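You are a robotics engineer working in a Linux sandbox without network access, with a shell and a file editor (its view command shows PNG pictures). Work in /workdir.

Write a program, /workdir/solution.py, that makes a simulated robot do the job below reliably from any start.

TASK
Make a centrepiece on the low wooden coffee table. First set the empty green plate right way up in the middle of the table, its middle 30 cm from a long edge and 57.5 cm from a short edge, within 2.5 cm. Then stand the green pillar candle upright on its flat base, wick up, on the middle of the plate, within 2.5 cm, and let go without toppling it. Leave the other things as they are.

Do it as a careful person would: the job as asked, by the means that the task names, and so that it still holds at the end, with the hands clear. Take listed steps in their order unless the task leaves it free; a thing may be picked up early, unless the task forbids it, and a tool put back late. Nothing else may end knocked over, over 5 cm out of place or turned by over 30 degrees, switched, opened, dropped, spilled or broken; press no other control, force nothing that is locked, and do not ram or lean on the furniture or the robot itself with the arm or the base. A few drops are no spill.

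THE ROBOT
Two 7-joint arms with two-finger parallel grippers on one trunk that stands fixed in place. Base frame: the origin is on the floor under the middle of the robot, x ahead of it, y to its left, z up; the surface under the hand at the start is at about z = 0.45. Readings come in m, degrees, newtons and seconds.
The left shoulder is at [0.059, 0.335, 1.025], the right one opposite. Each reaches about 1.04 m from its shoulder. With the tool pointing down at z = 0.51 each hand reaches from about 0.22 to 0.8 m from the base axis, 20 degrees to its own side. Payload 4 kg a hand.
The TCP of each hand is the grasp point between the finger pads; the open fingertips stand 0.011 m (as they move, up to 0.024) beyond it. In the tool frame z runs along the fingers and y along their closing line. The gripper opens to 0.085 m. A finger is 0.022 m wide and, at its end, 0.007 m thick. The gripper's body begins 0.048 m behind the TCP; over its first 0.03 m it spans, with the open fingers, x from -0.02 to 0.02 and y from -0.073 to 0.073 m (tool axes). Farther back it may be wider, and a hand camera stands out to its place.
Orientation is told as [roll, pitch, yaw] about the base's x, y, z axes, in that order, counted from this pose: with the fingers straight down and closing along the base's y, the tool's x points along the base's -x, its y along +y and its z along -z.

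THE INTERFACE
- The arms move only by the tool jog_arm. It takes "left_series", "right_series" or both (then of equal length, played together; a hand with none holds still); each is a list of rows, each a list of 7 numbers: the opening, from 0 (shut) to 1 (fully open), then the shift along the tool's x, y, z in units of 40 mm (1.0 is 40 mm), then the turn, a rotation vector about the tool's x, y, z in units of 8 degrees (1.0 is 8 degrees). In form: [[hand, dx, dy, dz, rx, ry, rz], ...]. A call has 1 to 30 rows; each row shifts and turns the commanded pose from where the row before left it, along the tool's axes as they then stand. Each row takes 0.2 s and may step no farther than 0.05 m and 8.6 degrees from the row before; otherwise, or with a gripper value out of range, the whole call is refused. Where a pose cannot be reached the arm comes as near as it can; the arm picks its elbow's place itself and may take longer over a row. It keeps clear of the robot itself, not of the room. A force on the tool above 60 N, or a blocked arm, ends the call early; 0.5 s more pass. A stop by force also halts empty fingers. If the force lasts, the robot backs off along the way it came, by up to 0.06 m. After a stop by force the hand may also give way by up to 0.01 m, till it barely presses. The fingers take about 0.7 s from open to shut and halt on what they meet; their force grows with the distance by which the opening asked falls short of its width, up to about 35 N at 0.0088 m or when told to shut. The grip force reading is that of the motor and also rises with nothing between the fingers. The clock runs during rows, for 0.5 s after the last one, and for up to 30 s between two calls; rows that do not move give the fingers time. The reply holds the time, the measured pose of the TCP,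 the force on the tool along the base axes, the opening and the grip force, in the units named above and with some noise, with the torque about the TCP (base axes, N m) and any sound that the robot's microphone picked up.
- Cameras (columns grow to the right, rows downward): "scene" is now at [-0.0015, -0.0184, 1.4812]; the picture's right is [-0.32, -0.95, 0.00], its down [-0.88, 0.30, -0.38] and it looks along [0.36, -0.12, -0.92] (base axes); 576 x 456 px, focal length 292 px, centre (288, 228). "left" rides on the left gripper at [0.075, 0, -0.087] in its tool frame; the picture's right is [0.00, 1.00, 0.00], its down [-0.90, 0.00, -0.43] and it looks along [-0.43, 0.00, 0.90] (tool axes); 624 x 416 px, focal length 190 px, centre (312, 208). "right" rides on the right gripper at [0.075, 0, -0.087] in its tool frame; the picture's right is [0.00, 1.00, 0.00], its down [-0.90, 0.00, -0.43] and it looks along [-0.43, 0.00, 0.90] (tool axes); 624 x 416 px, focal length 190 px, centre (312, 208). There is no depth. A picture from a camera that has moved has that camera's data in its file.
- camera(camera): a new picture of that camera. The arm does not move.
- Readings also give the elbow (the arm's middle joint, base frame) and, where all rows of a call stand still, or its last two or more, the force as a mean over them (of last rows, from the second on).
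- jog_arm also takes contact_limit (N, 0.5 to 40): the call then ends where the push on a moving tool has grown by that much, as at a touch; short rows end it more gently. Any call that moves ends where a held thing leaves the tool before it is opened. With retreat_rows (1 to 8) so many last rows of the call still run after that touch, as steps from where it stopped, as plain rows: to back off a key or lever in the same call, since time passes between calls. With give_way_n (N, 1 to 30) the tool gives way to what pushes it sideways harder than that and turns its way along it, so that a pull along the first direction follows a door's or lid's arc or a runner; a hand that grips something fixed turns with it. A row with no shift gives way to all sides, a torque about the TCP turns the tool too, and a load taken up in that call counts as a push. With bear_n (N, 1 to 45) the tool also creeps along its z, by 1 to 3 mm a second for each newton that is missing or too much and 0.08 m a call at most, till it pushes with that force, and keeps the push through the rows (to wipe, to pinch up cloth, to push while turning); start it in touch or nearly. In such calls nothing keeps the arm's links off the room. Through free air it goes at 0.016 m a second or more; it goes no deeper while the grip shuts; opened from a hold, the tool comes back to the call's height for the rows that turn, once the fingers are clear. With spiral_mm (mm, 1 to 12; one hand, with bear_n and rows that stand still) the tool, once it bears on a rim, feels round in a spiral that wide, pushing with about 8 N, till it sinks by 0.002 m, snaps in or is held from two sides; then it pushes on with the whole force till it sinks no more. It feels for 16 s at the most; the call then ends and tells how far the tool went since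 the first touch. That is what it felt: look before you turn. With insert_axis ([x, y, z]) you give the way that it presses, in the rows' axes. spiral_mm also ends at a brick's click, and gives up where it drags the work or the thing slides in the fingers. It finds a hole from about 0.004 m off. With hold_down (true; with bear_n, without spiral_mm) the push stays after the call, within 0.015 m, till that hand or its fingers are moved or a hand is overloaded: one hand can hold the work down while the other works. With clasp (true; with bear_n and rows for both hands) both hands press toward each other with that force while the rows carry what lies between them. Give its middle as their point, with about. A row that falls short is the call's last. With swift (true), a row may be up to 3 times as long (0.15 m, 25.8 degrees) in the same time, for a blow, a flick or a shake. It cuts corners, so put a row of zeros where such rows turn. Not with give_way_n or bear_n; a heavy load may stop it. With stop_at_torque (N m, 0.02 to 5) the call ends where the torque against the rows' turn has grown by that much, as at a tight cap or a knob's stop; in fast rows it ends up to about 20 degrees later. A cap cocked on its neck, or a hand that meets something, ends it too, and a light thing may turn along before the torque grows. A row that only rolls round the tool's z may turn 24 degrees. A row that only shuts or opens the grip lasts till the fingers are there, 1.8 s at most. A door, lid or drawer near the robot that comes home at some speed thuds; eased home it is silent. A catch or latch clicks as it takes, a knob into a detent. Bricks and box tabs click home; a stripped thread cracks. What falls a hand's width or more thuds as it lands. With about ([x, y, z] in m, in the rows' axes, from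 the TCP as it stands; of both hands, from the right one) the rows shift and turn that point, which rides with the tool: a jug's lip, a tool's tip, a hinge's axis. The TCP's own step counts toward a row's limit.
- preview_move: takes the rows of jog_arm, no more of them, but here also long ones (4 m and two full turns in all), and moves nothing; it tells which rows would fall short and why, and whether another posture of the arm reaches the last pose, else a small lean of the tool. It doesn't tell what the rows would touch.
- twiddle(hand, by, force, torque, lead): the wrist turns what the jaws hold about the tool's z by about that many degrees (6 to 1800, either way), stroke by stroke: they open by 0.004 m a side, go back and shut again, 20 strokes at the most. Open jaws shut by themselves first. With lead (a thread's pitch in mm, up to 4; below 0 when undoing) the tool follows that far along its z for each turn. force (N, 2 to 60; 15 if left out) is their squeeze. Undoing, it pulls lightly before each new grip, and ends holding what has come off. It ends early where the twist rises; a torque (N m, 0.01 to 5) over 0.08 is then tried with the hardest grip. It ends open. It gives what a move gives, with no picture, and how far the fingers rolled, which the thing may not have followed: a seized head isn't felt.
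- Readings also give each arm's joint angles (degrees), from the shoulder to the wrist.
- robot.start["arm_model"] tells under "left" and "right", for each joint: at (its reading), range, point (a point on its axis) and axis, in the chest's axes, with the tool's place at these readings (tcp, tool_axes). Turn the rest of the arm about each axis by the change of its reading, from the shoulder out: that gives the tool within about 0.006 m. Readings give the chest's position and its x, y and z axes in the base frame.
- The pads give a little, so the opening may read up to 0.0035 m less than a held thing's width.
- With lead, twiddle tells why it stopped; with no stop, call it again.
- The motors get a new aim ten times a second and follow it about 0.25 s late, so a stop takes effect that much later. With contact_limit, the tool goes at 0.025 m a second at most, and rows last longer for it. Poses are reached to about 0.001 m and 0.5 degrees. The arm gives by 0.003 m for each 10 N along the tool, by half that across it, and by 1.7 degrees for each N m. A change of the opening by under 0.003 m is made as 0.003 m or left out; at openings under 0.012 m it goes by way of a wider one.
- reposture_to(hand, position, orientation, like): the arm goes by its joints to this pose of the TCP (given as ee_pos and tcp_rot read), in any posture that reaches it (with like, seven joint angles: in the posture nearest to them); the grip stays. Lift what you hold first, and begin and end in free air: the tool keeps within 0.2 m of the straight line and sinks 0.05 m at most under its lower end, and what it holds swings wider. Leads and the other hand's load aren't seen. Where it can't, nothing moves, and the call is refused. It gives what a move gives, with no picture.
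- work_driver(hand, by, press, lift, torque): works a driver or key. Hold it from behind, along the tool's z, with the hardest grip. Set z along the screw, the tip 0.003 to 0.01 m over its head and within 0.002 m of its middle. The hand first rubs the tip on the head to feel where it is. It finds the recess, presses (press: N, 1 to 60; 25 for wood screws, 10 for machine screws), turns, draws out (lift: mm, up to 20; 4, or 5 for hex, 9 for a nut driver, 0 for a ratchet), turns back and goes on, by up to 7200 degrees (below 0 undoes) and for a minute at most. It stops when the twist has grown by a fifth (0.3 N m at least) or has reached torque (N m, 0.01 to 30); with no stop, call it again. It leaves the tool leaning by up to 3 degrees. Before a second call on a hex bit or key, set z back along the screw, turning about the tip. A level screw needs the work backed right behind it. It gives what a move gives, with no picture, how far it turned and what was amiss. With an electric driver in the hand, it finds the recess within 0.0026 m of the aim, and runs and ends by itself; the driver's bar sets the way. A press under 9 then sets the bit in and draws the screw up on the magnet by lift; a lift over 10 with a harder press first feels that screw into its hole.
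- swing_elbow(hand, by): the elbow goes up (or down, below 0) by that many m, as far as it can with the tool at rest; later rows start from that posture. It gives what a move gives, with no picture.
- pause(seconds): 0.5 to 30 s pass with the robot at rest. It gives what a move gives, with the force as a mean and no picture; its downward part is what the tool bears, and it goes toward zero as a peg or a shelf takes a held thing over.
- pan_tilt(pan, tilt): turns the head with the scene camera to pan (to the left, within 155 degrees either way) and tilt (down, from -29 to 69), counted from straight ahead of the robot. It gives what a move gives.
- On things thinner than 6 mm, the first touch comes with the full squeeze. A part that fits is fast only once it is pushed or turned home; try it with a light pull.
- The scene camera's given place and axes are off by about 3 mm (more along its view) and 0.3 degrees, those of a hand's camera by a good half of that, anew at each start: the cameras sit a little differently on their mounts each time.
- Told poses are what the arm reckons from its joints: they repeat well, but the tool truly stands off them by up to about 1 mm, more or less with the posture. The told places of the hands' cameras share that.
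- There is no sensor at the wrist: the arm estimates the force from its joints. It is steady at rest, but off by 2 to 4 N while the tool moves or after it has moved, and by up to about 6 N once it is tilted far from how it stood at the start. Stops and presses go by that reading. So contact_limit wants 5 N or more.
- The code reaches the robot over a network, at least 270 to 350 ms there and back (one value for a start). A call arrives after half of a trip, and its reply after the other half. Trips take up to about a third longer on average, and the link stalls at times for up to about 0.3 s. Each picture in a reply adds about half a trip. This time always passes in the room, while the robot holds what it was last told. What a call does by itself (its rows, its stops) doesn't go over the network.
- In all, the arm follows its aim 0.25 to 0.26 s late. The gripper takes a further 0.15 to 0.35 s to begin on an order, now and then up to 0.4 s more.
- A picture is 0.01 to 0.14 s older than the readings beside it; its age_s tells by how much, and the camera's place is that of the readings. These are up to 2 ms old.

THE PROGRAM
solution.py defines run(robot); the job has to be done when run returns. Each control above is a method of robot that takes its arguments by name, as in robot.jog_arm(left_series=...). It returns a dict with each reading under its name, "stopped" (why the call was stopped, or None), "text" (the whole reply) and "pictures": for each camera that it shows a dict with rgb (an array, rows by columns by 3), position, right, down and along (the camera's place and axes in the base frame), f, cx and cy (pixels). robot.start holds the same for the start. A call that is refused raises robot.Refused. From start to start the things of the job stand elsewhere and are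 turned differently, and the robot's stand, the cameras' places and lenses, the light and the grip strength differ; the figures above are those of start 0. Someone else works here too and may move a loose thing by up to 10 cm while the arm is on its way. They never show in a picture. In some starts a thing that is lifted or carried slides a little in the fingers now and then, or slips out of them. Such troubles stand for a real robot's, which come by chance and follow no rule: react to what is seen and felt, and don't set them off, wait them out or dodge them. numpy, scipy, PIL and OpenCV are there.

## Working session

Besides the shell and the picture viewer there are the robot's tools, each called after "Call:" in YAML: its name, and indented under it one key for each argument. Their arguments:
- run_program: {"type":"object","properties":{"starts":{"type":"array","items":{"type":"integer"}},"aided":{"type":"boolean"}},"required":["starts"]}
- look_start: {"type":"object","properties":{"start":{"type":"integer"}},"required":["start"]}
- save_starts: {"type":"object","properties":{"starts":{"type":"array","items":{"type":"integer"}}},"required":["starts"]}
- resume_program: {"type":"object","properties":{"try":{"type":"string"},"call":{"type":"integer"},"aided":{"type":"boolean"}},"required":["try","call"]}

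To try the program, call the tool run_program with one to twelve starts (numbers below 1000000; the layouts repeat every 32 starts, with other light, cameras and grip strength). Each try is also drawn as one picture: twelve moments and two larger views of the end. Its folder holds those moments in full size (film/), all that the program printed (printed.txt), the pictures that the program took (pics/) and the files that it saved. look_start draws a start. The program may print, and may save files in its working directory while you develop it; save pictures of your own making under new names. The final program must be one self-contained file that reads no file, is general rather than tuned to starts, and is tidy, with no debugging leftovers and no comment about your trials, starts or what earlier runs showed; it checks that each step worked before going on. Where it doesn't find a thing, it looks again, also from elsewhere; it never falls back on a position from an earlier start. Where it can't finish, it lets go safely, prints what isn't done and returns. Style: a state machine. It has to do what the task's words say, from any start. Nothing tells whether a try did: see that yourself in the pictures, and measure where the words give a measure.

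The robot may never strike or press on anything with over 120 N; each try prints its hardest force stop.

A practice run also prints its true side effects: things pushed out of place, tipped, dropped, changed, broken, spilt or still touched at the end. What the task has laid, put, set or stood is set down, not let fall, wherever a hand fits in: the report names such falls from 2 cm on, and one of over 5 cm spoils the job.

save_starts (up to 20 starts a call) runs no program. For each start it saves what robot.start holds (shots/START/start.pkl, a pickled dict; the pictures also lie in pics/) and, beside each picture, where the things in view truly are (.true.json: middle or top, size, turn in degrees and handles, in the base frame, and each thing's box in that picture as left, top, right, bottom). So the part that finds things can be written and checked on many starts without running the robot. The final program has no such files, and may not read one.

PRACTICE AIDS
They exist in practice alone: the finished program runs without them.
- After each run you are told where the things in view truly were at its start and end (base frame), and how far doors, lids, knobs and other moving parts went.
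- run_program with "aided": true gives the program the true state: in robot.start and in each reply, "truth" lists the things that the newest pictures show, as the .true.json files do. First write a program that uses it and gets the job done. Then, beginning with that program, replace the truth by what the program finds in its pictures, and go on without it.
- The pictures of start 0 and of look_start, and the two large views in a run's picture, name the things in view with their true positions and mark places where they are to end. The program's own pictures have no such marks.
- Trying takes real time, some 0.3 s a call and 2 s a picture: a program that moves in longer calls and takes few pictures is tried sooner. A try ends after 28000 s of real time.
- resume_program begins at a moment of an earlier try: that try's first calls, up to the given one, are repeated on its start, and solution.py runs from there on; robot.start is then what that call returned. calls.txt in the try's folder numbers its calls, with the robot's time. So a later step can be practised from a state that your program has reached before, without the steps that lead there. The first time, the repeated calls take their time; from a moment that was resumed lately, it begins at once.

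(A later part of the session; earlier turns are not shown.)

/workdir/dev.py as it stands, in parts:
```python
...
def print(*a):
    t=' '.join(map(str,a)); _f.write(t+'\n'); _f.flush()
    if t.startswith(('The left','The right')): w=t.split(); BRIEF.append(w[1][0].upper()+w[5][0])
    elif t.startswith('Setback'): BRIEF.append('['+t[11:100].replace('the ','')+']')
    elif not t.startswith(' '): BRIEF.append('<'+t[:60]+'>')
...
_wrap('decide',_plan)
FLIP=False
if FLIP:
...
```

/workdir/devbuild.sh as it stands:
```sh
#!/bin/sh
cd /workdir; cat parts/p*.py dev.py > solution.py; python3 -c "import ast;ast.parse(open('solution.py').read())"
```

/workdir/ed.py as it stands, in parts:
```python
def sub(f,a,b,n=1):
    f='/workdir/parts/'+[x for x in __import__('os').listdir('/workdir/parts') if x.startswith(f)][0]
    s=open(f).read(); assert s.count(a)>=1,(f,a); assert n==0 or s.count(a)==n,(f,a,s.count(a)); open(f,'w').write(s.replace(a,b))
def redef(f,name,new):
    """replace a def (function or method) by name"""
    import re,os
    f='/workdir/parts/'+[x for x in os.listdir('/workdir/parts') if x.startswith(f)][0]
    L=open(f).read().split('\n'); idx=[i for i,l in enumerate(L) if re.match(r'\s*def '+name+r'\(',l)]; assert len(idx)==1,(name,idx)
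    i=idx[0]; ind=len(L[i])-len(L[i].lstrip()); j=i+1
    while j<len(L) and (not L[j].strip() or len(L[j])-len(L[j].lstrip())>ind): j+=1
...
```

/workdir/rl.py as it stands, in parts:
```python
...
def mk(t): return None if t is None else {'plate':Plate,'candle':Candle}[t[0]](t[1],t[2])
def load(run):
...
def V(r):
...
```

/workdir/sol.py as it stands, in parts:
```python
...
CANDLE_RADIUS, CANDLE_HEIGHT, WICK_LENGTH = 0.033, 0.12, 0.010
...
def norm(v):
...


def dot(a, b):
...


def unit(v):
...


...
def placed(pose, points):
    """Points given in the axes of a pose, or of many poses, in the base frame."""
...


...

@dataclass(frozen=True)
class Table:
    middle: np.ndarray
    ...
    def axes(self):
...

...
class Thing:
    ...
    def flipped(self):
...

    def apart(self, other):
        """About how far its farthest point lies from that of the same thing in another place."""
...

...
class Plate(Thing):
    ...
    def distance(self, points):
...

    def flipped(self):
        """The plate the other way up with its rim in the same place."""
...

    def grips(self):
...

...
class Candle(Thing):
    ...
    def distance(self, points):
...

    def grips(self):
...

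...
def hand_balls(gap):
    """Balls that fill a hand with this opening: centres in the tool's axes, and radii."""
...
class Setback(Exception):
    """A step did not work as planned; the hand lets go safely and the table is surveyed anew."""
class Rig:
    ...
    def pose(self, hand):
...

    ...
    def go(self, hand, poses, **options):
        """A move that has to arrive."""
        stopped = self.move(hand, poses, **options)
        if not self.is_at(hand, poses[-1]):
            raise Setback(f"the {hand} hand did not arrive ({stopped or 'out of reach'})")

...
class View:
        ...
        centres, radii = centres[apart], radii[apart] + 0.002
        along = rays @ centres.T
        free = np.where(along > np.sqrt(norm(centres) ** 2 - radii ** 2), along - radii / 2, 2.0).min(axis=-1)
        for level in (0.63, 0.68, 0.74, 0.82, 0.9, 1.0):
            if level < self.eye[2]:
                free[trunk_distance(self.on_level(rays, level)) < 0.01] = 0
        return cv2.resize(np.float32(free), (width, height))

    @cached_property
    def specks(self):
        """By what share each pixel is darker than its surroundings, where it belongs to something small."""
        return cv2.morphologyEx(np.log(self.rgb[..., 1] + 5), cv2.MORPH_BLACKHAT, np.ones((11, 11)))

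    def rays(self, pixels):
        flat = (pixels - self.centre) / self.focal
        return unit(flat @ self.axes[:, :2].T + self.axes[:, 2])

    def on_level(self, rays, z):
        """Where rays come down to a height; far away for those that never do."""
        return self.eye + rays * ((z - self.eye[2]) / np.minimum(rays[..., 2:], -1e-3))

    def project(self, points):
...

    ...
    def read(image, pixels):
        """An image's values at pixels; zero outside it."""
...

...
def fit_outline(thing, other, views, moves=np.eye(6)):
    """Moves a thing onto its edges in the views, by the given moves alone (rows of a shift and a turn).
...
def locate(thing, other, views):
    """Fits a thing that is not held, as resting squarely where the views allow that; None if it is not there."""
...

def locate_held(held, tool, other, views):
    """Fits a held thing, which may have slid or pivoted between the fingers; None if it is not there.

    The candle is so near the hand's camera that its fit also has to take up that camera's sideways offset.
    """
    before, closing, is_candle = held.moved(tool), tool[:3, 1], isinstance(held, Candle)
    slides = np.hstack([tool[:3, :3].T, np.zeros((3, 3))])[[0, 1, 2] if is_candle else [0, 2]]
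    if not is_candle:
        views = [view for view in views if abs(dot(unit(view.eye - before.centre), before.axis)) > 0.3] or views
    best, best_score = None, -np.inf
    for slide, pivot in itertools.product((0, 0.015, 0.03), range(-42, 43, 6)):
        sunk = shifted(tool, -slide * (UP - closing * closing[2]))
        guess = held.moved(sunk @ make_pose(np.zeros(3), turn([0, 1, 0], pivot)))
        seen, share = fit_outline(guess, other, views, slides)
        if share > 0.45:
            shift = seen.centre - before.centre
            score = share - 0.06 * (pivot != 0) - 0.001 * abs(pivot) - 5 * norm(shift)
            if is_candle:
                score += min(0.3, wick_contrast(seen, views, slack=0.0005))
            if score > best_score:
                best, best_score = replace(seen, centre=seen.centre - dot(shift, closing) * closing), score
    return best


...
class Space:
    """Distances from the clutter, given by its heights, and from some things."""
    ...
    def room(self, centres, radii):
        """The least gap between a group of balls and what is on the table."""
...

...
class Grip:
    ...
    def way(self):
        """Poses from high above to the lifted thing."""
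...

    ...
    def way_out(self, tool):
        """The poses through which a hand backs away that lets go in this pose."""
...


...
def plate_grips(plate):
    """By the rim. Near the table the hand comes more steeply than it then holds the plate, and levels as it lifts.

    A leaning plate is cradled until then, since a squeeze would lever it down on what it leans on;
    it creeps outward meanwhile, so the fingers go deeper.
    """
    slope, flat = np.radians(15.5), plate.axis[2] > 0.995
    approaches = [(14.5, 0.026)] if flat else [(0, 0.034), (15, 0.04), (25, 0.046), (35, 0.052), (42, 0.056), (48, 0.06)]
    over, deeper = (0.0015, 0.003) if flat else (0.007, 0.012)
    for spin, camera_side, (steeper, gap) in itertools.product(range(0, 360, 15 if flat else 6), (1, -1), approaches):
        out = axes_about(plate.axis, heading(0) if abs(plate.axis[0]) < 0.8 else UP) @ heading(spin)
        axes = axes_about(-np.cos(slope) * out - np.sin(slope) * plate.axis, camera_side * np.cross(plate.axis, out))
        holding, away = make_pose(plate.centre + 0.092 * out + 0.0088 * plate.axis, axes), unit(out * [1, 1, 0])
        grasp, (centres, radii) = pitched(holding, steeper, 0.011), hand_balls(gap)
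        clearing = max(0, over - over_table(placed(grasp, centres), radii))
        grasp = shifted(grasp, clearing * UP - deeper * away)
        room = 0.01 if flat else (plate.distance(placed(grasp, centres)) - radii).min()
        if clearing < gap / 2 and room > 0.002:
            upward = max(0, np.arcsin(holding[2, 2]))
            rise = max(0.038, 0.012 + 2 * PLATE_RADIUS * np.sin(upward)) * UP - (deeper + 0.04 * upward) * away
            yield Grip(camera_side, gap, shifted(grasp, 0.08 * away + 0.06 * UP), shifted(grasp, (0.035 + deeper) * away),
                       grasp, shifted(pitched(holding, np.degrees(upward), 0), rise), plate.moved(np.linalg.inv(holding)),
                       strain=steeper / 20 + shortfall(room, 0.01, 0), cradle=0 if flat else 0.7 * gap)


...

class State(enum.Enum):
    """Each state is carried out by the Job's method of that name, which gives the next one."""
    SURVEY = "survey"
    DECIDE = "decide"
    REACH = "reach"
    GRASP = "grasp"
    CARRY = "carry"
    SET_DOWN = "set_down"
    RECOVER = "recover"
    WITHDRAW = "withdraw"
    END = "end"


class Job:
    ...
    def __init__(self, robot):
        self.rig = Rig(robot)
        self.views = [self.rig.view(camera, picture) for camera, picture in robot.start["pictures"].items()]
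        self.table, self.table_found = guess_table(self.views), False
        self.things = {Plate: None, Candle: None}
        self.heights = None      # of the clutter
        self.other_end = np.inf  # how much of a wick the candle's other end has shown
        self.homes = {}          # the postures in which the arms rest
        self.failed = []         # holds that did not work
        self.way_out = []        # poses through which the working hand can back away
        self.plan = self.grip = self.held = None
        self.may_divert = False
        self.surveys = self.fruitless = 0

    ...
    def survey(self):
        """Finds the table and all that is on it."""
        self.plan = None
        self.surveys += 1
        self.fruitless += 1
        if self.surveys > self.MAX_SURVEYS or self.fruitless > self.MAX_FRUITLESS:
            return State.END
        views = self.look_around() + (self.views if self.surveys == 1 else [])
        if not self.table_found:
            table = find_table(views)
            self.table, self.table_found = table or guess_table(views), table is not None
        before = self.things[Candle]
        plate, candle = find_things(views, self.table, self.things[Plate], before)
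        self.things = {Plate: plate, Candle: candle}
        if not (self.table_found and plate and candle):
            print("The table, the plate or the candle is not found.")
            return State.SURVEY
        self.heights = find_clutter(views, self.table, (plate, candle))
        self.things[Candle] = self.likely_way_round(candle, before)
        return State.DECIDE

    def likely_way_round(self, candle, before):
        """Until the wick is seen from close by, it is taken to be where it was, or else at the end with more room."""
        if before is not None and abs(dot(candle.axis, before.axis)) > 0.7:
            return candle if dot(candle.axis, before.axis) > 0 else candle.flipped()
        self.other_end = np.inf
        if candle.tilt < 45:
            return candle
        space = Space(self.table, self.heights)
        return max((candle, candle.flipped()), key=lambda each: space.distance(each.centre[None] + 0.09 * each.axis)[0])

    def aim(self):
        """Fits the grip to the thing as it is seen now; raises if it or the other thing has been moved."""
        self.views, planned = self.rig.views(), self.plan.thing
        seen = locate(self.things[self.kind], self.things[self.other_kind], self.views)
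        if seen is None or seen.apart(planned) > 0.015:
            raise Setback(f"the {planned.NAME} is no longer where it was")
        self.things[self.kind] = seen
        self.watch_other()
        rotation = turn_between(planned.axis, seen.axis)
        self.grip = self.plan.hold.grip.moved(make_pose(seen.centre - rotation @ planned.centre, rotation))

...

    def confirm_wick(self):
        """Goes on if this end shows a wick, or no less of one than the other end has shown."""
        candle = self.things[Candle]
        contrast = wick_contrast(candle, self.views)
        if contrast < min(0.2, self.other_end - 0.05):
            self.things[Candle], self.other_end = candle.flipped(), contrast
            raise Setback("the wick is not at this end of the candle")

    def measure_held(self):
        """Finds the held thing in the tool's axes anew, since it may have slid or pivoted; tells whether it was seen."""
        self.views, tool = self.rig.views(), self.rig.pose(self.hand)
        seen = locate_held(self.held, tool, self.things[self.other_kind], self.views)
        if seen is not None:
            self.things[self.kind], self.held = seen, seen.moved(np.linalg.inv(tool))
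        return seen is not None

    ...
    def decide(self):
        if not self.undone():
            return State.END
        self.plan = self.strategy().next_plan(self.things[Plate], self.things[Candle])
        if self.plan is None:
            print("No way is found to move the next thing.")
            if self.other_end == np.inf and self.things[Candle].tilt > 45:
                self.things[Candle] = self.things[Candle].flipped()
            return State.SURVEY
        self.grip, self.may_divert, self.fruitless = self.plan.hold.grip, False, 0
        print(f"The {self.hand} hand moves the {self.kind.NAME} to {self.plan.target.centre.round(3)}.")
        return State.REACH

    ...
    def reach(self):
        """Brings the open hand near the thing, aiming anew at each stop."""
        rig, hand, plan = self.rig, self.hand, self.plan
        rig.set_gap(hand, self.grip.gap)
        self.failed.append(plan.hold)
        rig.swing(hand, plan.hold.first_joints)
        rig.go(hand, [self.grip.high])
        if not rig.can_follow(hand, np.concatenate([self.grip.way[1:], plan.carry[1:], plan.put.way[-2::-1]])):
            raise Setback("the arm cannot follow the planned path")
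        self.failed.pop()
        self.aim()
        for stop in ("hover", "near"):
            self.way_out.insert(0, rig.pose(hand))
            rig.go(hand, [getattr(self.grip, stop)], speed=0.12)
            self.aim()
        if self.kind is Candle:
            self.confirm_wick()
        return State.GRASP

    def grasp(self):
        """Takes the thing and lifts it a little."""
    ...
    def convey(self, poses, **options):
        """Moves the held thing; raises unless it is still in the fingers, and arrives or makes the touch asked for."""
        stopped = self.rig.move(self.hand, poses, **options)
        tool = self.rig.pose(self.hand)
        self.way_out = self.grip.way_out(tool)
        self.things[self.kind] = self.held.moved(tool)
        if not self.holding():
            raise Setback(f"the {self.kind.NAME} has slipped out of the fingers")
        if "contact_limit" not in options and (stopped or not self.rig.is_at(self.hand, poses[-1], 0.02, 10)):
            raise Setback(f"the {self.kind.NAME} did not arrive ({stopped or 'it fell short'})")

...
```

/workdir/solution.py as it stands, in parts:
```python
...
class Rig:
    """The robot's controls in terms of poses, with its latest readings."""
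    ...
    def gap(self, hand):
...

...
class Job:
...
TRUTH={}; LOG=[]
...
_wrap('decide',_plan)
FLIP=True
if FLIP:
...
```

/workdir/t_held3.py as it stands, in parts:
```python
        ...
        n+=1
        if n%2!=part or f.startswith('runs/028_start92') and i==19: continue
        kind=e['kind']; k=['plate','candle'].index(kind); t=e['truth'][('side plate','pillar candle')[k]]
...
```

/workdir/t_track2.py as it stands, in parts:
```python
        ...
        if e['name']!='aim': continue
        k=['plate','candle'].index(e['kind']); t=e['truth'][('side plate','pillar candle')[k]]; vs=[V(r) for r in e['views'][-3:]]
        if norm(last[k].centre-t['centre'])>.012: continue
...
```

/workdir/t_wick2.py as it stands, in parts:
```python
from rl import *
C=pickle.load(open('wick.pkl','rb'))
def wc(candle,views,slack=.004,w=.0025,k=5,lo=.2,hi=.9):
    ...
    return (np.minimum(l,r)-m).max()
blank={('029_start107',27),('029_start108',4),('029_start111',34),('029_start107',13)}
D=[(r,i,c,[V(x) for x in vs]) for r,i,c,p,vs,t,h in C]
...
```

```bash
cd /workdir && python3 - <<'E'
from ed import *
redef('p4','wick_contrast','''
def wick_contrast(candle, views, slack=0.008):
    """By what share a thin line off the middle of the candle's top is darker than both its sides, seen from nearest."""
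    top = candle.centre + CANDLE_HEIGHT / 2 * candle.axis
    view = min(views, key=lambda view: norm(view.eye - top))
    line = top + np.linspace(0.2, 0.9, 8)[:, None] * WICK_LENGTH * candle.axis
    beside = 0.0025 * unit(np.cross(candle.axis, view.eye - top))
    steps = np.linspace(-slack, slack, round(slack / 0.0004) + 1)
    lines = line + np.dstack(np.meshgrid(steps, steps)).reshape(-1, 1, 2) @ view.axes[:, :2].T
    left, middle, right = (np.log(view.read(view.rgb, view.project(lines + side * beside))[..., 1].mean(axis=1) + 5)
                           for side in (-1, 0, 1))
    return (np.minimum(left, right) - middle).max()
''')
sub('p4','score += min(0.3, wick_contrast(seen, views, slack=0.0005))','score += np.clip(wick_contrast(seen, views, slack=0.0008), 0, 0.3)')
sub('p4','def locate_held(','''def track(thing, other, views):
    """Fits a thing that may have been pushed a little along the table; None if it is not there."""
    unmoved_share = fit_outline(thing, other, views, np.eye(6)[[2]])[1]
    seen, share = fit_outline(thing, other, views, np.eye(6)[[0, 1, 2, 5]])
    if unmoved_share > max(share, 0.45):
        return thing
    return replace(seen, centre=np.append(seen.centre[:2], thing.centre[2])) if share > 0.45 else None


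def locate_held(''')
sub('p3','''    @cached_property
    def specks(self):
        """By what share each pixel is darker than its surroundings, where it belongs to something small."""
        return cv2.morphologyEx(np.log(self.rgb[..., 1] + 5), cv2.MORPH_BLACKHAT, np.ones((11, 11)))

''','')
sub('p8','seen = locate(self.things[self.kind], self.things[self.other_kind], self.views)','seen = track(self.things[self.kind], self.things[self.other_kind], self.views)')
sub('p8',"""        self.other_end = np.inf  # how much of a wick the candle's other end has shown
""","""        self.wicks = UNSEEN      # how much of a wick the candle's supposed top and its base have shown
""")
sub('p8','''class State(enum.Enum):''','''UNSEEN = (0.0, np.inf)


class State(enum.Enum):''')
redef('p8','likely_way_round','''
    def likely_way_round(self, candle, before):
        """Until the wick is seen from close by, it is taken to be where it was, or else at the end with more room."""
        if before is not None and abs(dot(candle.axis, before.axis)) > 0.7:
            candle = candle if dot(candle.axis, before.axis) > 0 else candle.flipped()
        elif candle.tilt > 45:
            space = Space(self.table, self.heights)
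            candle = max((candle, candle.flipped()), key=lambda each: space.distance(each.centre[None] + 0.09 * each.axis))
        if before is None or candle.apart(before) > 0.02:
            self.wicks = UNSEEN
        return candle
''')
redef('p8','confirm_wick','''
    def confirm_wick(self):
        """Goes on if this end has shown a wick, or no less of one than the other end."""
        candle = self.things[Candle]
        top, base = self.wicks = max(self.wicks[0], wick_contrast(candle, self.views)), self.wicks[1]
        if top < min(0.13, base):
            self.things[Candle], self.wicks = candle.flipped(), (0.0 if base == np.inf else base, top)
            raise Setback("the wick is not at this end of the candle")
''')
sub('p8','if self.other_end == np.inf and self.things[Candle].tilt > 45:','if self.wicks == UNSEEN and self.things[Candle].tilt > 45:')
sub('p8','''        for stop in ("hover", "near"):
            self.way_out.insert(0, rig.pose(hand))
            rig.go(hand, [getattr(self.grip, stop)], speed=0.12)
''','''        for stop, care in (("hover", {"speed": 0.12}), ("near", {"contact_limit": 10})):
            self.way_out.insert(0, rig.pose(hand))
            rig.go(hand, [getattr(self.grip, stop)], **care)
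''')
sub('p2','''({stopped or 'out of reach'})")''','''({stopped or 'it fell short'})")''')
E
cat > t_wick3.py <<'E'
from rl import *
C=pickle.load(open('wick.pkl','rb'))
blank={('029_start107',27),('029_start108',4),('029_start111',34),('029_start107',13)}
pos,neg,off=[],[],[]
for r,i,c,p,vs,t,h in C:
    vs=[V(x) for x in vs]; (neg if (r,i) in blank else pos).append(wick_contrast(c,vs))
    side=unit(np.cross(c.axis,min(vs,key=lambda v:norm(v.eye-c.centre)).eye-c.centre))
    off+=[wick_contrast(replace(c,centre=c.centre+s*side),vs) for s in(-.014,.014)]
print('pos',np.sort(pos)[:6].round(2),'neg',np.round(neg,3),'off',np.sort(off)[-8:].round(3))
E
python3 t_wick3.py
cat > t_held5.py <<'E'
from rl import *
part=int(sys.argv[1]); n=0; E=[]
for f in sorted(glob.glob('runs/02[089]*/log.pkl')):
    for i,e in enumerate(pickle.load(open(f,'rb'))['log']):
        if e['name']!='measure_held' or e['held'] is None or e['kind']!='candle' or 'start107' in f or f.startswith('runs/028_start92') and i==19: continue
        n+=1
        if n%2!=part: continue
        t=e['truth']['pillar candle']; held=mk(e['held']); held=replace(held,centre=held.centre*[1,0,1])
        a=locate_held(held,e['tool'],mk(e['things'][0]),[V(x) for x in e['views'][-3:]])
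        E.append((np.nan,np.nan) if a is None else (norm(a.centre-t['centre'])*1e3,abs(a.tilt-t['tilt'])))
        if not(E[-1][0]<7 and E[-1][1]<4): print(f.split('/')[1],i,np.round(E[-1],1))
print(len(E),np.nanpercentile(E,[50,90,98,100],axis=0).T.round(1).tolist())
E
export OMP_NUM_THREADS=1; python3 t_held5.py 0 > a.out & python3 t_held5.py 1; wait; cat a.out
```

```text
pos [0.21 0.31 0.31 0.34 0.39 0.4 ] neg [0.075 0.018 0.025 0.05 ] off [0.055 0.055 0.057 0.057 0.057 0.059 0.063 0.07 ]
020_start72 11 [3.6 4. ]
020_start78 18 [6.5 5.3]
119 [[2.4, 4.2, 5.6, 6.5], [0.3, 0.8, 3.4, 5.3]]
020_start72 12 [5.8 5.8]
020_start78 19 [7.  5.9]
118 [[2.2, 4.2, 5.2, 7.0], [0.3, 1.2, 3.4, 5.9]]
```

```bash
cd /workdir && python3 - <<'E'
from ed import *
sub('p8','''UNSEEN = (0.0, np.inf)


''','')
sub('p8',"""        self.wicks = UNSEEN      # how much of a wick the candle's supposed top and its base have shown
""","""        self.wicks = {}          # how much of a wick the candle's supposed "top" and "base" have shown
""")
sub('p8','self.wicks = UNSEEN','self.wicks = {}')
sub('p8','if self.wicks == UNSEEN and','if not self.wicks and')
redef('p8','confirm_wick','''
    def confirm_wick(self):
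        """Goes on if this end has shown a wick, or no less of one than the other end."""
        candle, wicks = self.things[Candle], self.wicks
        wicks["top"] = max(wicks.get("top", 0), wick_contrast(candle, self.views))
        if wicks["top"] < min(0.13, wicks.get("base", np.inf)):
            self.things[Candle], self.wicks = candle.flipped(), {"top": wicks.get("base", 0), "base": wicks["top"]}
            raise Setback("the wick is not at this end of the candle")
''')
E
sed -i 's/^FLIP=False/FLIP=True/' dev.py && ./devbuild.sh; sed -i 's/^FLIP=True/FLIP=False/' dev.py
```

```text
(no output)
```

Call:
run_program:
  starts: [107,111,134,166,198,230,262,294]
  aided: true

```text
start 107: the program ran to its end; ended at 746 s after 472 calls; force stops 0; side effects: none; picture: runs/030_start107/film.png
truly, at the start (base frame, m): side plate middle [0.726, -0.091, 0.461], turned 73.0 degrees; coffee table top top [0.775, 0.1, 0.45], turned 90.0 degrees; pillar candle middle [0.577, 0.065, 0.483], turned 89.0 degrees
truly, at the end (base frame, m): side plate middle [0.775, 0.104, 0.461], turned 89.0 degrees; coffee table top top [0.775, 0.1, 0.45], turned 90.0 degrees; pillar candle middle [0.777, 0.108, 0.515], turned 165.0 degrees
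truly, parts that move: television remote power key slides from 0 (shut) to 3 (open) mm: -0 at the start, -0 to -0 on the way, -0 at the end; television remote channel key slides from 0 (shut) to 3 (open) mm: -0 at the start, -0 to -0 on the way, -0 at the end; lever nutcracker lever turns from 0 (shut) to 75 (open) degrees: 0 at the start, 0 to 0 on the way, 0 at the end
Rp Lc [REACH: wick is not at this end of candle.] Lc [CARRY: candle has slipped out of fingers.] Lc Lc Lp Lc [REACH: candle is no longer where it was.] Lc <The centrepiece is made.>

start 111: the program ran to its end; ended at 450 s after 275 calls; force stops 0; side effects: none; picture: runs/030_start111/film.png
truly, at the start (base frame, m): side plate middle [0.498, 0.067, 0.461], turned 42.0 degrees; coffee table top top [0.65, -0.125, 0.45], turned 0.0 degrees; pillar candle middle [0.71, 0.015, 0.483], turned -1.0 degrees
truly, at the end (base frame, m): side plate middle [0.655, -0.128, 0.461], turned 19.0 degrees; coffee table top top [0.65, -0.125, 0.45], turned 0.0 degrees; pillar candle middle [0.645, -0.125, 0.515], turned 123.0 degrees; lever nutcracker lever middle [0.629, -0.53, 0.62], turned to 0.0 degrees (shut 0.0, open 75.0)
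truly, parts that move: lever nutcracker lever turns from 0 (shut) to 75 (open) degrees: 0 at the start, 0 to 0 on the way, 0 at the end; television remote channel key slides from 0 (shut) to 3 (open) mm: -0 at the start, -0 to -0 on the way, -0 at the end
<No way is found to move the next thing.> Rc Rp Rc [REACH: candle is no longer where it was.] Rc <The centrepiece is made.>

start 134: the program ran to its end; ended at 418 s after 226 calls; force stops 0; side effects: none; picture: runs/030_start134/film.png
truly, at the start (base frame, m): side plate middle [0.658, -0.048, 0.495], turned 93.0 degrees; coffee table top top [0.513, -0.124, 0.45], turned -45.0 degrees; pillar candle middle [0.73, -0.028, 0.482], turned -38.0 degrees
truly, at the end (base frame, m): side plate middle [0.515, -0.131, 0.461], turned 81.0 degrees; coffee table top top [0.513, -0.124, 0.45], turned -45.0 degrees; pillar candle middle [0.517, -0.13, 0.515], turned 180.0 degrees; lever nutcracker lever middle [0.212, -0.395, 0.62], turned to 0.0 degrees (shut 0.0, open 75.0)
truly, parts that move: lever nutcracker lever turns from 0 (shut) to 75 (open) degrees: 0 at the start, 0 to 0 on the way, 0 at the end; television remote power key slides from 0 (shut) to 3 (open) mm: -0 at the start, -0 to -0 on the way, -0 at the end; television remote channel key slides from 0 (shut) to 3 (open) mm: -0 at the start, -0 to -0 on the way, -0 at the end
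Rp [GRASP: plate does not sit well in fingers.] Rp <No way is found to move the next thing.> Rc <The centrepiece is made.>

start 166: the program ran to its end; ended at 283 s after 171 calls; force stops 0; side effects: none; picture: runs/030_start166/film.png
truly, at the start (base frame, m): side plate middle [0.658, -0.048, 0.495], turned 93.0 degrees; coffee table top top [0.513, -0.124, 0.45], turned -45.0 degrees; pillar candle middle [0.73, -0.028, 0.482], turned -38.0 degrees
truly, at the end (base frame, m): side plate middle [0.523, -0.119, 0.461], turned 61.0 degrees; coffee table top top [0.513, -0.124, 0.45], turned -45.0 degrees; pillar candle middle [0.523, -0.119, 0.515], turned 50.0 degrees; lever nutcracker lever middle [0.212, -0.395, 0.62], turned to 0.0 degrees (shut 0.0, open 75.0)
truly, parts that move: lever nutcracker lever turns from 0 (shut) to 75 (open) degrees: 0 at the start, 0 to 0 on the way, 0 at the end; television remote power key slides from 0 (shut) to 3 (open) mm: -0 at the start, -0 to -0 on the way, -0 at the end; television remote channel key slides from 0 (shut) to 3 (open) mm: -0 at the start, -0 to -0 on the way, -0 at the end
Rp <No way is found to move the next thing.> Rc <The centrepiece is made.>

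start 198: the program ran to its end; ended at 294 s after 172 calls; force stops 0; side effects: none; picture: runs/030_start198/film.png
truly, at the start (base frame, m): side plate middle [0.658, -0.048, 0.495], turned 93.0 degrees; coffee table top top [0.513, -0.124, 0.45], turned -45.0 degrees; pillar candle middle [0.73, -0.028, 0.482], turned -38.0 degrees
truly, at the end (base frame, m): side plate middle [0.524, -0.125, 0.461], turned 63.0 degrees; coffee table top top [0.513, -0.124, 0.45], turned -45.0 degrees; pillar candle middle [0.526, -0.124, 0.515], turned -180.0 degrees; lever nutcracker lever middle [0.212, -0.395, 0.62], turned to 0.0 degrees (shut 0.0, open 75.0)
truly, parts that move: lever nutcracker lever turns from 0 (shut) to 75 (open) degrees: 0 at the start, 0 to 0 on the way, 0 at the end; television remote power key slides from 0 (shut) to 3 (open) mm: -0 at the start, -0 to -0 on the way, -0 at the end; television remote channel key slides from 0 (shut) to 3 (open) mm: -0 at the start, -0 to -0 on the way, -0 at the end
Rp <No way is found to move the next thing.> Rc <The centrepiece is made.>

start 230: the program ran to its end; ended at 298 s after 174 calls; force stops 0; side effects: none; picture: runs/030_start230/film.png
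truly, at the start (base frame, m): side plate middle [0.658, -0.048, 0.495], turned 93.0 degrees; coffee table top top [0.513, -0.124, 0.45], turned -45.0 degrees; pillar candle middle [0.73, -0.028, 0.482], turned -38.0 degrees
truly, at the end (base frame, m): side plate middle [0.514, -0.127, 0.461], turned 66.0 degrees; coffee table top top [0.513, -0.124, 0.45], turned -45.0 degrees; pillar candle middle [0.514, -0.132, 0.515], turned -164.0 degrees; lever nutcracker lever middle [0.212, -0.395, 0.62], turned to 0.0 degrees (shut 0.0, open 75.0)
truly, parts that move: lever nutcracker lever turns from 0 (shut) to 75 (open) degrees: 0 at the start, 0 to 0 on the way, 0 at the end; television remote power key slides from 0 (shut) to 3 (open) mm: -0 at the start, -0 to -0 on the way, -0 at the end; television remote channel key slides from 0 (shut) to 3 (open) mm: -0 at the start, -0 to -0 on the way, -0 at the end
Rp <No way is found to move the next thing.> Rc <The centrepiece is made.>

start 262: the program ran to its end; ended at 492 s after 277 calls; force stops 0; side effects: none; picture: runs/030_start262/film.png
truly, at the start (base frame, m): side plate middle [0.658, -0.048, 0.495], turned 93.0 degrees; coffee table top top [0.513, -0.124, 0.45], turned -45.0 degrees; pillar candle middle [0.73, -0.028, 0.482], turned -38.0 degrees
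truly, at the end (base frame, m): side plate middle [0.514, -0.123, 0.461], turned 41.0 degrees; coffee table top top [0.513, -0.124, 0.45], turned -45.0 degrees; pillar candle middle [0.516, -0.122, 0.515], turned 84.0 degrees; lever nutcracker lever middle [0.212, -0.395, 0.62], turned to 0.0 degrees (shut 0.0, open 75.0)
truly, parts that move: lever nutcracker lever turns from 0 (shut) to 75 (open) degrees: 0 at the start, 0 to 0 on the way, 0 at the end; television remote power key slides from 0 (shut) to 3 (open) mm: -0 at the start, -0 to -0 on the way, -0 at the end; television remote channel key slides from 0 (shut) to 3 (open) mm: -0 at the start, -0 to -0 on the way, -0 at the end
Rp [CARRY: plate has slipped out of fingers.] Rp <No way is found to move the next thing.> Rc [CARRY: candle has slipped out of fingers.] Rc <The centrepiece is made.>

start 294: the program ran to its end; ended at 307 s after 172 calls; force stops 0; side effects: none; picture: runs/030_start294/film.png
truly, at the start (base frame, m): side plate middle [0.658, -0.048, 0.495], turned 93.0 degrees; coffee table top top [0.513, -0.124, 0.45], turned -45.0 degrees; pillar candle middle [0.73, -0.028, 0.482], turned -38.0 degrees
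truly, at the end (base frame, m): side plate middle [0.524, -0.12, 0.461], turned 58.0 degrees; coffee table top top [0.513, -0.124, 0.45], turned -45.0 degrees; pillar candle middle [0.524, -0.121, 0.515], turned -158.0 degrees; lever nutcracker lever middle [0.212, -0.395, 0.62], turned to 0.0 degrees (shut 0.0, open 75.0)
truly, parts that move: lever nutcracker lever turns from 0 (shut) to 75 (open) degrees: 0 at the start, 0 to 0 on the way, 0 at the end; television remote channel key slides from 0 (shut) to 3 (open) mm: -0 at the start, -0 to -0 on the way, -0 at the end; television remote power key slides from 0 (shut) to 3 (open) mm: -0 at the start, -0 to -0 on the way, -0 at the end
Rp <No way is found to move the next thing.> Rc <The centrepiece is made.>
```

```bash
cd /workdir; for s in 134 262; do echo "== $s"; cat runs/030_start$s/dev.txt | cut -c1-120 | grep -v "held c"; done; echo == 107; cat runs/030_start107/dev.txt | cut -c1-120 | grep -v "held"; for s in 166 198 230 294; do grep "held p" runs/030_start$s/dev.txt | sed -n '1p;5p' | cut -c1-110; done
```

```text
== 134
  survey 33s p err [1, 0, 0] t160/158 c err [0, 3, 1] t90/90
The right hand moves the plate to [ 0.511 -0.122  0.461].
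    -1 pick az79/el30 put az75/el30 cost 5.5/10.2 fall 0.081
  held p err [-4, 6, 11] t154/146 moved [-30, 0, 17] 0deg sect [112, 13] gap 0.0048 F20
Setback in GRASP: the plate does not sit well in the fingers.
  held p err [-4, 7, 11] t154/146 moved [0, 0, 0] 0deg sect [112, 13] gap 0.0048 F20
    [ time_s: 108.6 left_ee_pos: [0.4935, 0.4393, 0.8696] left_tcp_rot: [21.8, 36.4, 148.1] left_contact_force: [2.1, 2.
    [ time_s: 113.5 left_ee_pos: [0.4934, 0.4393, 0.8696] left_tcp_rot: [21.8, 36.4, 148.1] left_contact_force: [2.2, 2.
  survey 145s p err [0, -1, 0] t160/159 c err [2, 1, 1] t90/90
The right hand moves the plate to [ 0.511 -0.122  0.461].
    1 pick az78/el14 put az90/el30 cost 4.9/9.5 fall 0.098
  held p err [-2, 5, 9] t155/147 moved [12, 0, -9] 0deg sect [84, 6] gap 0.0073 F5
  held p err [-1, 8, 7] t124/118 moved [7, 0, -4] 3deg sect [82, 6] gap 0.0073 F5
  held p err [11, 7, -16] t82/76 moved [-16, 0, 16] 6deg sect [96, 9] gap 0.0073 F5
  held p err [2, -3, -7] t57/55 moved [-14, 0, -13] 0deg sect [84, 6] gap 0.0073 F6
  held p err [-2, 5, -2] t3/1 moved [0, 0, 3] 0deg sect [86, 7] gap 0.0081 F7
  survey 288s p err [1, 0, 0] t0/0 c err [1, 1, 1] t90/90
No way is found to move the next thing.
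  survey 318s p err [1, 0, 0] t0/0 c err [1, 1, 1] t90/90
The right hand moves the candle to [ 0.516 -0.131  0.515].
    40 pick az52/el50 put az75/el40 cost 0.7/2.2 fall 0.035
  wick 0.29
  survey 417s p err [1, 0, 0] t0/0 c err [0, -1, 0] t0/0
The centrepiece is made.
== 262
  survey 36s p err [2, -1, 3] t159/158 c err [1, 1, 1] t90/90
The right hand moves the plate to [ 0.514 -0.122  0.461].
    -1 pick az73/el27 put az90/el30 cost 4.9/9.4 fall 0.089
  held p err [-4, 3, 16] t154/143 moved [-34, 0, 12] 0deg sect [109, 12] gap 0.0048 F23
  held p err [2, 18, 13] t124/113 moved [-6, 0, 7] 5deg sect [117, 16] gap 0.0044 F23
  held p err [2, -3, 5] t83/81 moved [16, 0, -7] 0deg sect [106, 13] gap 0.004 F23
  held p err [-2, 9, 9] t63/65 moved [-1, 0, 6] 0deg sect [112, 14] gap 0.004 F23
    [jog_arm stopped: stopped in row 5 (right hand): the held thing left the tool; the commanded pose is now the]
Setback in CARRY: the plate has slipped out of the fingers.
  survey 161s p err [2, 1, 0] t0/0 c err [1, 0, 1] t90/90
The right hand moves the plate to [ 0.514 -0.122  0.461].
    -1 pick az75/el30 put az75/el30 cost 1.4/3.8 fall 0.038
  held p err [-1, 0, 0] t1/1 moved [-2, 0, 6] 0deg sect [98, 10] gap 0.004 F22
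  held p err [-2, 1, 0] t0/0 moved [0, 0, 0] 0deg sect [98, 11] gap 0.004 F22
  held p err [-1, 1, 1] t0/1 moved [0, 0, 1] 0deg sect [99, 11] gap 0.004 F22
  held p err [-1, 1, 0] t0/0 moved [-1, 0, 0] 0deg sect [98, 11] gap 0.004 F23
  held p err [-1, 0, 1] t0/1 moved [0, 0, 0] 0deg sect [98, 11] gap 0.004 F22
  survey 279s p err [3, 1, 0] t0/0 c err [2, 1, 1] t90/90
No way is found to move the next thing.
  survey 310s p err [2, 1, 0] t0/0 c err [2, 1, 1] t90/90
The right hand moves the candle to [ 0.516 -0.122  0.515].
    40 pick az52/el50 put az75/el40 cost 0.6/2.2 fall 0.035
  wick 0.63
    [jog_arm stopped: stopped in row 8 (right hand): the held thing left the tool; the commanded pose is now the]
Setback in CARRY: the candle has slipped out of the fingers.
  survey 392s p err [3, 1, 0] t0/0 c err [1, 0, 1] t90/90
The right hand moves the candle to [ 0.517 -0.122  0.515].
    40 pick az16/el46 put az-30/el40 cost 1.2/2.8 fall 0.045
  wick 0.52
  survey 490s p err [3, 1, 0] t0/0 c err [2, 1, 0] t0/0
The centrepiece is made.
== 107
  survey 26s p err [0, 2, 0] t0/0 c err [0, 2, 0] t90/90
The right hand moves the plate to [0.771 0.102 0.461].
    1 pick az45/el30 put az60/el30 cost 2.2/5.6 fall 0.048
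  survey 146s p err [-1, 2, 0] t0/0 c err [-1, 2, 0] t90/90
The left hand moves the candle to [0.571 0.227 0.51 ].
    0 pick az89/el70 put az-45/el0 cost 4.2/9.3 fall 0.022
  wick 0.05
Setback in REACH: the wick is not at this end of the candle.
  survey 222s p err [-1, 2, 0] t0/0 c err [-2, 2, 0] t90/90
The left hand moves the candle to [0.775 0.098 0.515].
    20 pick az-138/el62 put az-60/el20 cost 1.5/4.3 fall 0.044
  wick 0.50
Setback in CARRY: the candle has slipped out of the fingers.
  survey 296s p err [-1, 3, 0] t0/0 c err [0, 3, 1] t90/90
The left hand moves the candle to [0.777 0.099 0.515].
    10 pick az-122/el68 put az-45/el10 cost 2.2/6.3 fall 0.026
  wick 0.52
  survey 394s p err [-1, 3, 0] t0/0 c err [1, 2, 0] t0/0
The left hand moves the candle to [ 0.595 -0.023  0.51 ].
    40 pick az30/el40 put az30/el40 cost 0.3/1.9 fall 0.044
  wick 0.58
  survey 505s p err [-1, 3, 0] t0/0 c err [-1, 3, 0] t0/0
The left hand moves the plate to [0.771 0.102 0.461].
    -1 pick az-45/el30 put az-45/el30 cost 1.6/4.1 fall 0.038
  survey 596s p err [-1, 2, 0] t0/0 c err [0, 3, 0] t0/0
The left hand moves the candle to [0.774 0.106 0.515].
    40 pick az-90/el40 put az-60/el40 cost 0.2/1.6 fall 0.045
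Setback in REACH: the candle is no longer where it was.
  survey 649s p err [-1, 3, 0] t0/0 c err [-2, 3, 0] t0/0
The left hand moves the candle to [0.774 0.107 0.515].
    40 pick az30/el40 put az30/el40 cost 0.6/2.2 fall 0.044
  wick 0.72
  survey 745s p err [-1, 3, 0] t0/0 c err [1, 3, 0] t0/0
The centrepiece is made.
  held p err [-2, 0, 14] t154/144 moved [-32, 0, 10] 0deg sect [106, 11] gap 0.0048 F29
  held p err [-9, -5, 10] t3/8 moved [10, 0, -4] 0deg sect [104, 12] gap 0.0044 F29
  held p err [-4, 5, 16] t154/142 moved [-32, 0, 14] 0deg sect [110, 13] gap 0.0049 F21
  held p err [-11, 13, 28] t8/19 moved [19, 0, 7] 0deg sect [117, 13] gap 0.0055 F20
  held p err [-2, 0, 1] t154/150 moved [-30, 0, 8] 0deg sect [104, 11] gap 0.0039 F17
  held p err [-4, 3, 1] t0/4 moved [1, 0, 1] 0deg sect [106, 12] gap 0.0043 F18
  held p err [-4, 2, 14] t152/142 moved [32, 0, 14] 0deg sect [111, 13] gap 0.0043 F36
  held p err [-11, 7, 27] t5/19 moved [-5, 0, 1] 0deg sect [111, 14] gap 0.0048 F37
```

```bash
cd /workdir && cat t_six2.py | head -30; python3 - <<'E'
from rl import *
import sol
L=load('030_start198'); e=L[0]; plate,candle=[mk(t) for t in e['after']]; table=Table(*e['table']); sp=Space(table,e['heights'],candle)
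print(plate,candle)
src=open('sol.py').read()
for deeper in(0.012,0.018,0.024):
    ns={}; exec(src.replace('(0.007, 0.012)',f'(0.007, {deeper})').replace('@dataclass(frozen=True)\nclass Grip','@dataclass(frozen=True)\nclass Grip'),sol.__dict__)
    P=sol.Plate(plate.centre,plate.axis); out=[]
    for g in P.grips():
        z=g.grasp[:3,2]; az=np.degrees(np.arctan2(z[1],z[0]))
        c,r=hand_balls(g.gap); room=sp.room(placed(g.way[:-2],c),r).min()
        if 55<az<125 and g.style==1 and room>.004: out.append(f"az{az:.0f}/el{-np.degrees(np.arcsin(z[2])):.0f} z{g.grasp[2,3]:.3f} g{g.gap} s{float(g.strain):.1f} r{room:.3f}")
    print(deeper,out)
E
```

```text
from rl import *
e=load('019_start6')[0]; p,c=[mk(t) for t in e['after']]
for g in p.grips():
    z=g.grasp[:3,2]; az=np.degrees(np.arctan2(z[1],z[0])); d=g.grasp[:3,3]-p.centre
    if g.style==1 and (55<az<100 or -110<az<-70):
        cc,r=hand_balls(g.gap); P=placed(g.grasp,cc); room=p.distance(P)-r; k=room.argmin()
        print(f"az{az:.0f} el{-np.degrees(np.arcsin(z[2])):.0f} gap{g.gap} rimaz{np.degrees(np.arctan2(d[1],d[0])):.0f} h{g.grasp[2,3]-.45:.3f} room{room.min():.4f} {cc[k].round(3)} sect{p.section(g.grasp[:3,3]).round(3)} strain{g.strain:.1f} lift h{g.lifted[2,3]-.45:.3f}")
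Plate(centre=array([ 0.65995955, -0.04774725,  0.4973436 ]), axis=array([ 0.35030021, -0.0216417 , -0.93638742])) Candle(centre=array([ 0.73189989, -0.02449838,  0.483     ]), axis=array([ 0.6209058 ,  0.78388518, -0.        ]))
0.012 ['az123/el11 z0.510 g0.04 s0.8 r0.010', 'az123/el21 z0.512 g0.046 s1.3 r0.011', 'az123/el31 z0.513 g0.052 s1.8 r0.014', 'az123/el38 z0.515 g0.056 s2.1 r0.016', 'az123/el44 z0.515 g0.06 s2.4 r0.019', 'az118/el10 z0.511 g0.04 s0.8 r0.016', 'az118/el20 z0.509 g0.046 s1.3 r0.017', 'az118/el30 z0.511 g0.052 s1.8 r0.020', 'az118/el37 z0.512 g0.056 s2.1 r0.022', 'az118/el43 z0.513 g0.06 s2.4 r0.025', 'az112/el8 z0.513 g0.04 s1.4 r0.022', 'az112/el18 z0.506 g0.046 s1.3 r0.024', 'az112/el28 z0.508 g0.052 s1.8 r0.026', 'az112/el35 z0.509 g0.056 s2.1 r0.028', 'az112/el41 z0.510 g0.06 s2.4 r0.031', 'az107/el16 z0.503 g0.046 s1.4 r0.029', 'az107/el26 z0.504 g0.052 s1.8 r0.032', 'az107/el33 z0.506 g0.056 s2.2 r0.035', 'az107/el39 z0.507 g0.06 s2.4 r0.034', 'az101/el14 z0.504 g0.046 s1.3 r0.035', 'az101/el24 z0.501 g0.052 s1.9 r0.038', 'az101/el31 z0.502 g0.056 s2.2 r0.039', 'az101/el37 z0.503 g0.06 s2.5 r0.038', 'az96/el12 z0.507 g0.046 s2.4 r0.040', 'az96/el22 z0.499 g0.052 s1.8 r0.044', 'az96/el29 z0.499 g0.056 s2.2 r0.042', 'az96/el35 z0.500 g0.06 s2.5 r0.041', 'az90/el20 z0.500 g0.052 s1.8 r0.048', 'az90/el27 z0.499 g0.056 s2.1 r0.046', 'az90/el33 z0.499 g0.06 s2.4 r0.044', 'az84/el18 z0.502 g0.052 s2.6 r0.053', 'az84/el25 z0.499 g0.056 s2.2 r0.049', 'az84/el31 z0.499 g0.06 s2.4 r0.048', 'az79/el23 z0.500 g0.056 s2.8 r0.053', 'az79/el29 z0.500 g0.06 s2.7 r0.050', 'az73/el26 z0.500 g0.06 s3.3 r0.053']
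0.018 ['az123/el11 z0.510 g0.04 s0.9 r0.007', 'az123/el21 z0.512 g0.046 s1.3 r0.008', 'az123/el31 z0.513 g0.052 s1.8 r0.010', 'az123/el38 z0.515 g0.056 s2.2 r0.012', 'az123/el44 z0.515 g0.06 s2.6 r0.014', 'az118/el10 z0.511 g0.04 s0.8 r0.013', 'az118/el20 z0.509 g0.046 s1.3 r0.014', 'az118/el30 z0.511 g0.052 s1.8 r0.016', 'az118/el37 z0.512 g0.056 s2.2 r0.018', 'az118/el43 z0.513 g0.06 s2.6 r0.020', 'az112/el8 z0.513 g0.04 s1.2 r0.018', 'az112/el18 z0.506 g0.046 s1.4 r0.020', 'az112/el28 z0.508 g0.052 s1.8 r0.022', 'az112/el35 z0.509 g0.056 s2.1 r0.024', 'az112/el41 z0.510 g0.06 s2.5 r0.027', 'az107/el16 z0.503 g0.046 s1.4 r0.026', 'az107/el26 z0.504 g0.052 s1.8 r0.028', 'az107/el33 z0.506 g0.056 s2.1 r0.031', 'az107/el39 z0.507 g0.06 s2.4 r0.031', 'az101/el14 z0.504 g0.046 s1.3 r0.031', 'az101/el24 z0.501 g0.052 s1.8 r0.034', 'az101/el31 z0.502 g0.056 s2.2 r0.035', 'az101/el37 z0.503 g0.06 s2.4 r0.034', 'az96/el12 z0.507 g0.046 s2.1 r0.035', 'az96/el22 z0.499 g0.052 s1.8 r0.039', 'az96/el29 z0.499 g0.056 s2.2 r0.038', 'az96/el35 z0.500 g0.06 s2.5 r0.037', 'az90/el20 z0.500 g0.052 s1.9 r0.043', 'az90/el27 z0.499 g0.056 s2.1 r0.042', 'az90/el33 z0.499 g0.06 s2.5 r0.040', 'az84/el18 z0.502 g0.052 s2.8 r0.047', 'az84/el25 z0.499 g0.056 s2.4 r0.045', 'az84/el31 z0.499 g0.06 s2.9 r0.043', 'az79/el23 z0.500 g0.056 s3.5 r0.048', 'az79/el29 z0.500 g0.06 s3.7 r0.046']
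0.024 ['az123/el11 z0.510 g0.04 s0.9 r0.005', 'az123/el21 z0.512 g0.046 s1.2 r0.006', 'az123/el31 z0.513 g0.052 s1.8 r0.007', 'az123/el38 z0.515 g0.056 s2.5 r0.008', 'az123/el44 z0.515 g0.06 s3.4 r0.010', 'az118/el10 z0.511 g0.04 s0.8 r0.010', 'az118/el20 z0.509 g0.046 s1.3 r0.012', 'az118/el30 z0.511 g0.052 s1.8 r0.013', 'az118/el37 z0.512 g0.056 s2.3 r0.015', 'az118/el43 z0.513 g0.06 s3.1 r0.016', 'az112/el8 z0.513 g0.04 s1.1 r0.015', 'az112/el18 z0.506 g0.046 s1.3 r0.017', 'az112/el28 z0.508 g0.052 s1.8 r0.019', 'az112/el35 z0.509 g0.056 s2.2 r0.021', 'az112/el41 z0.510 g0.06 s2.9 r0.023', 'az107/el16 z0.503 g0.046 s1.4 r0.022', 'az107/el26 z0.504 g0.052 s1.8 r0.024', 'az107/el33 z0.506 g0.056 s2.1 r0.027', 'az107/el39 z0.507 g0.06 s2.7 r0.028', 'az101/el14 z0.504 g0.046 s1.2 r0.026', 'az101/el24 z0.501 g0.052 s1.8 r0.030', 'az101/el31 z0.502 g0.056 s2.1 r0.032', 'az101/el37 z0.503 g0.06 s2.5 r0.031', 'az96/el12 z0.507 g0.046 s1.8 r0.031', 'az96/el22 z0.499 g0.052 s1.8 r0.034', 'az96/el29 z0.499 g0.056 s2.2 r0.034', 'az96/el35 z0.500 g0.06 s2.5 r0.033', 'az90/el20 z0.500 g0.052 s1.8 r0.038', 'az90/el27 z0.499 g0.056 s2.1 r0.037', 'az90/el33 z0.499 g0.06 s2.6 r0.036', 'az84/el18 z0.502 g0.052 s2.4 r0.042', 'az84/el25 z0.499 g0.056 s2.4 r0.040', 'az84/el31 z0.499 g0.06 s3.2 r0.039', 'az79/el16 z0.503 g0.052 s3.6 r0.045', 'az79/el23 z0.500 g0.056 s3.4 r0.043', 'az79/el29 z0.500 g0.06 s4.2 r0.041']
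```

```bash
cd /workdir && cat > dev_six.py <<'E'
def _phase(s,tag):
    t=TRUTH['side plate']; T=s.pose('right'); c=TRUTH['pillar candle']
    print('  ',tag,'in tool',((np.linalg.inv(T)@np.append(t['centre'],1))[:3]*1e3).round().astype(int).tolist(),'tilt',t['tilt'],t['centre'],'candle',c['centre'],'gap',s.gap('right'),'F',round(s.readings['right_grip_force']))
_sg=Rig.set_gap
def _sg2(s,hand,gap,stages=1):
    if stages in(4,6): s.view('scene'); _phase(s,'before')
    _sg(s,hand,gap,stages)
    if stages in(4,6): s.view('scene'); _phase(s,'after ')
Rig.set_gap=_sg2
_sd=Job.set_down
def _sd2(s):
    _phase(s.rig,'end   '); return State.END
Job.set_down=_sd2
Job.recover=lambda s: State.END
E
sed -i 's/(0.007, 0.012)/(0.007, 0.022)/' parts/p6_plan.py; ./devbuild.sh; cat dev_six.py >> solution.py
```

```text
(no output)
```

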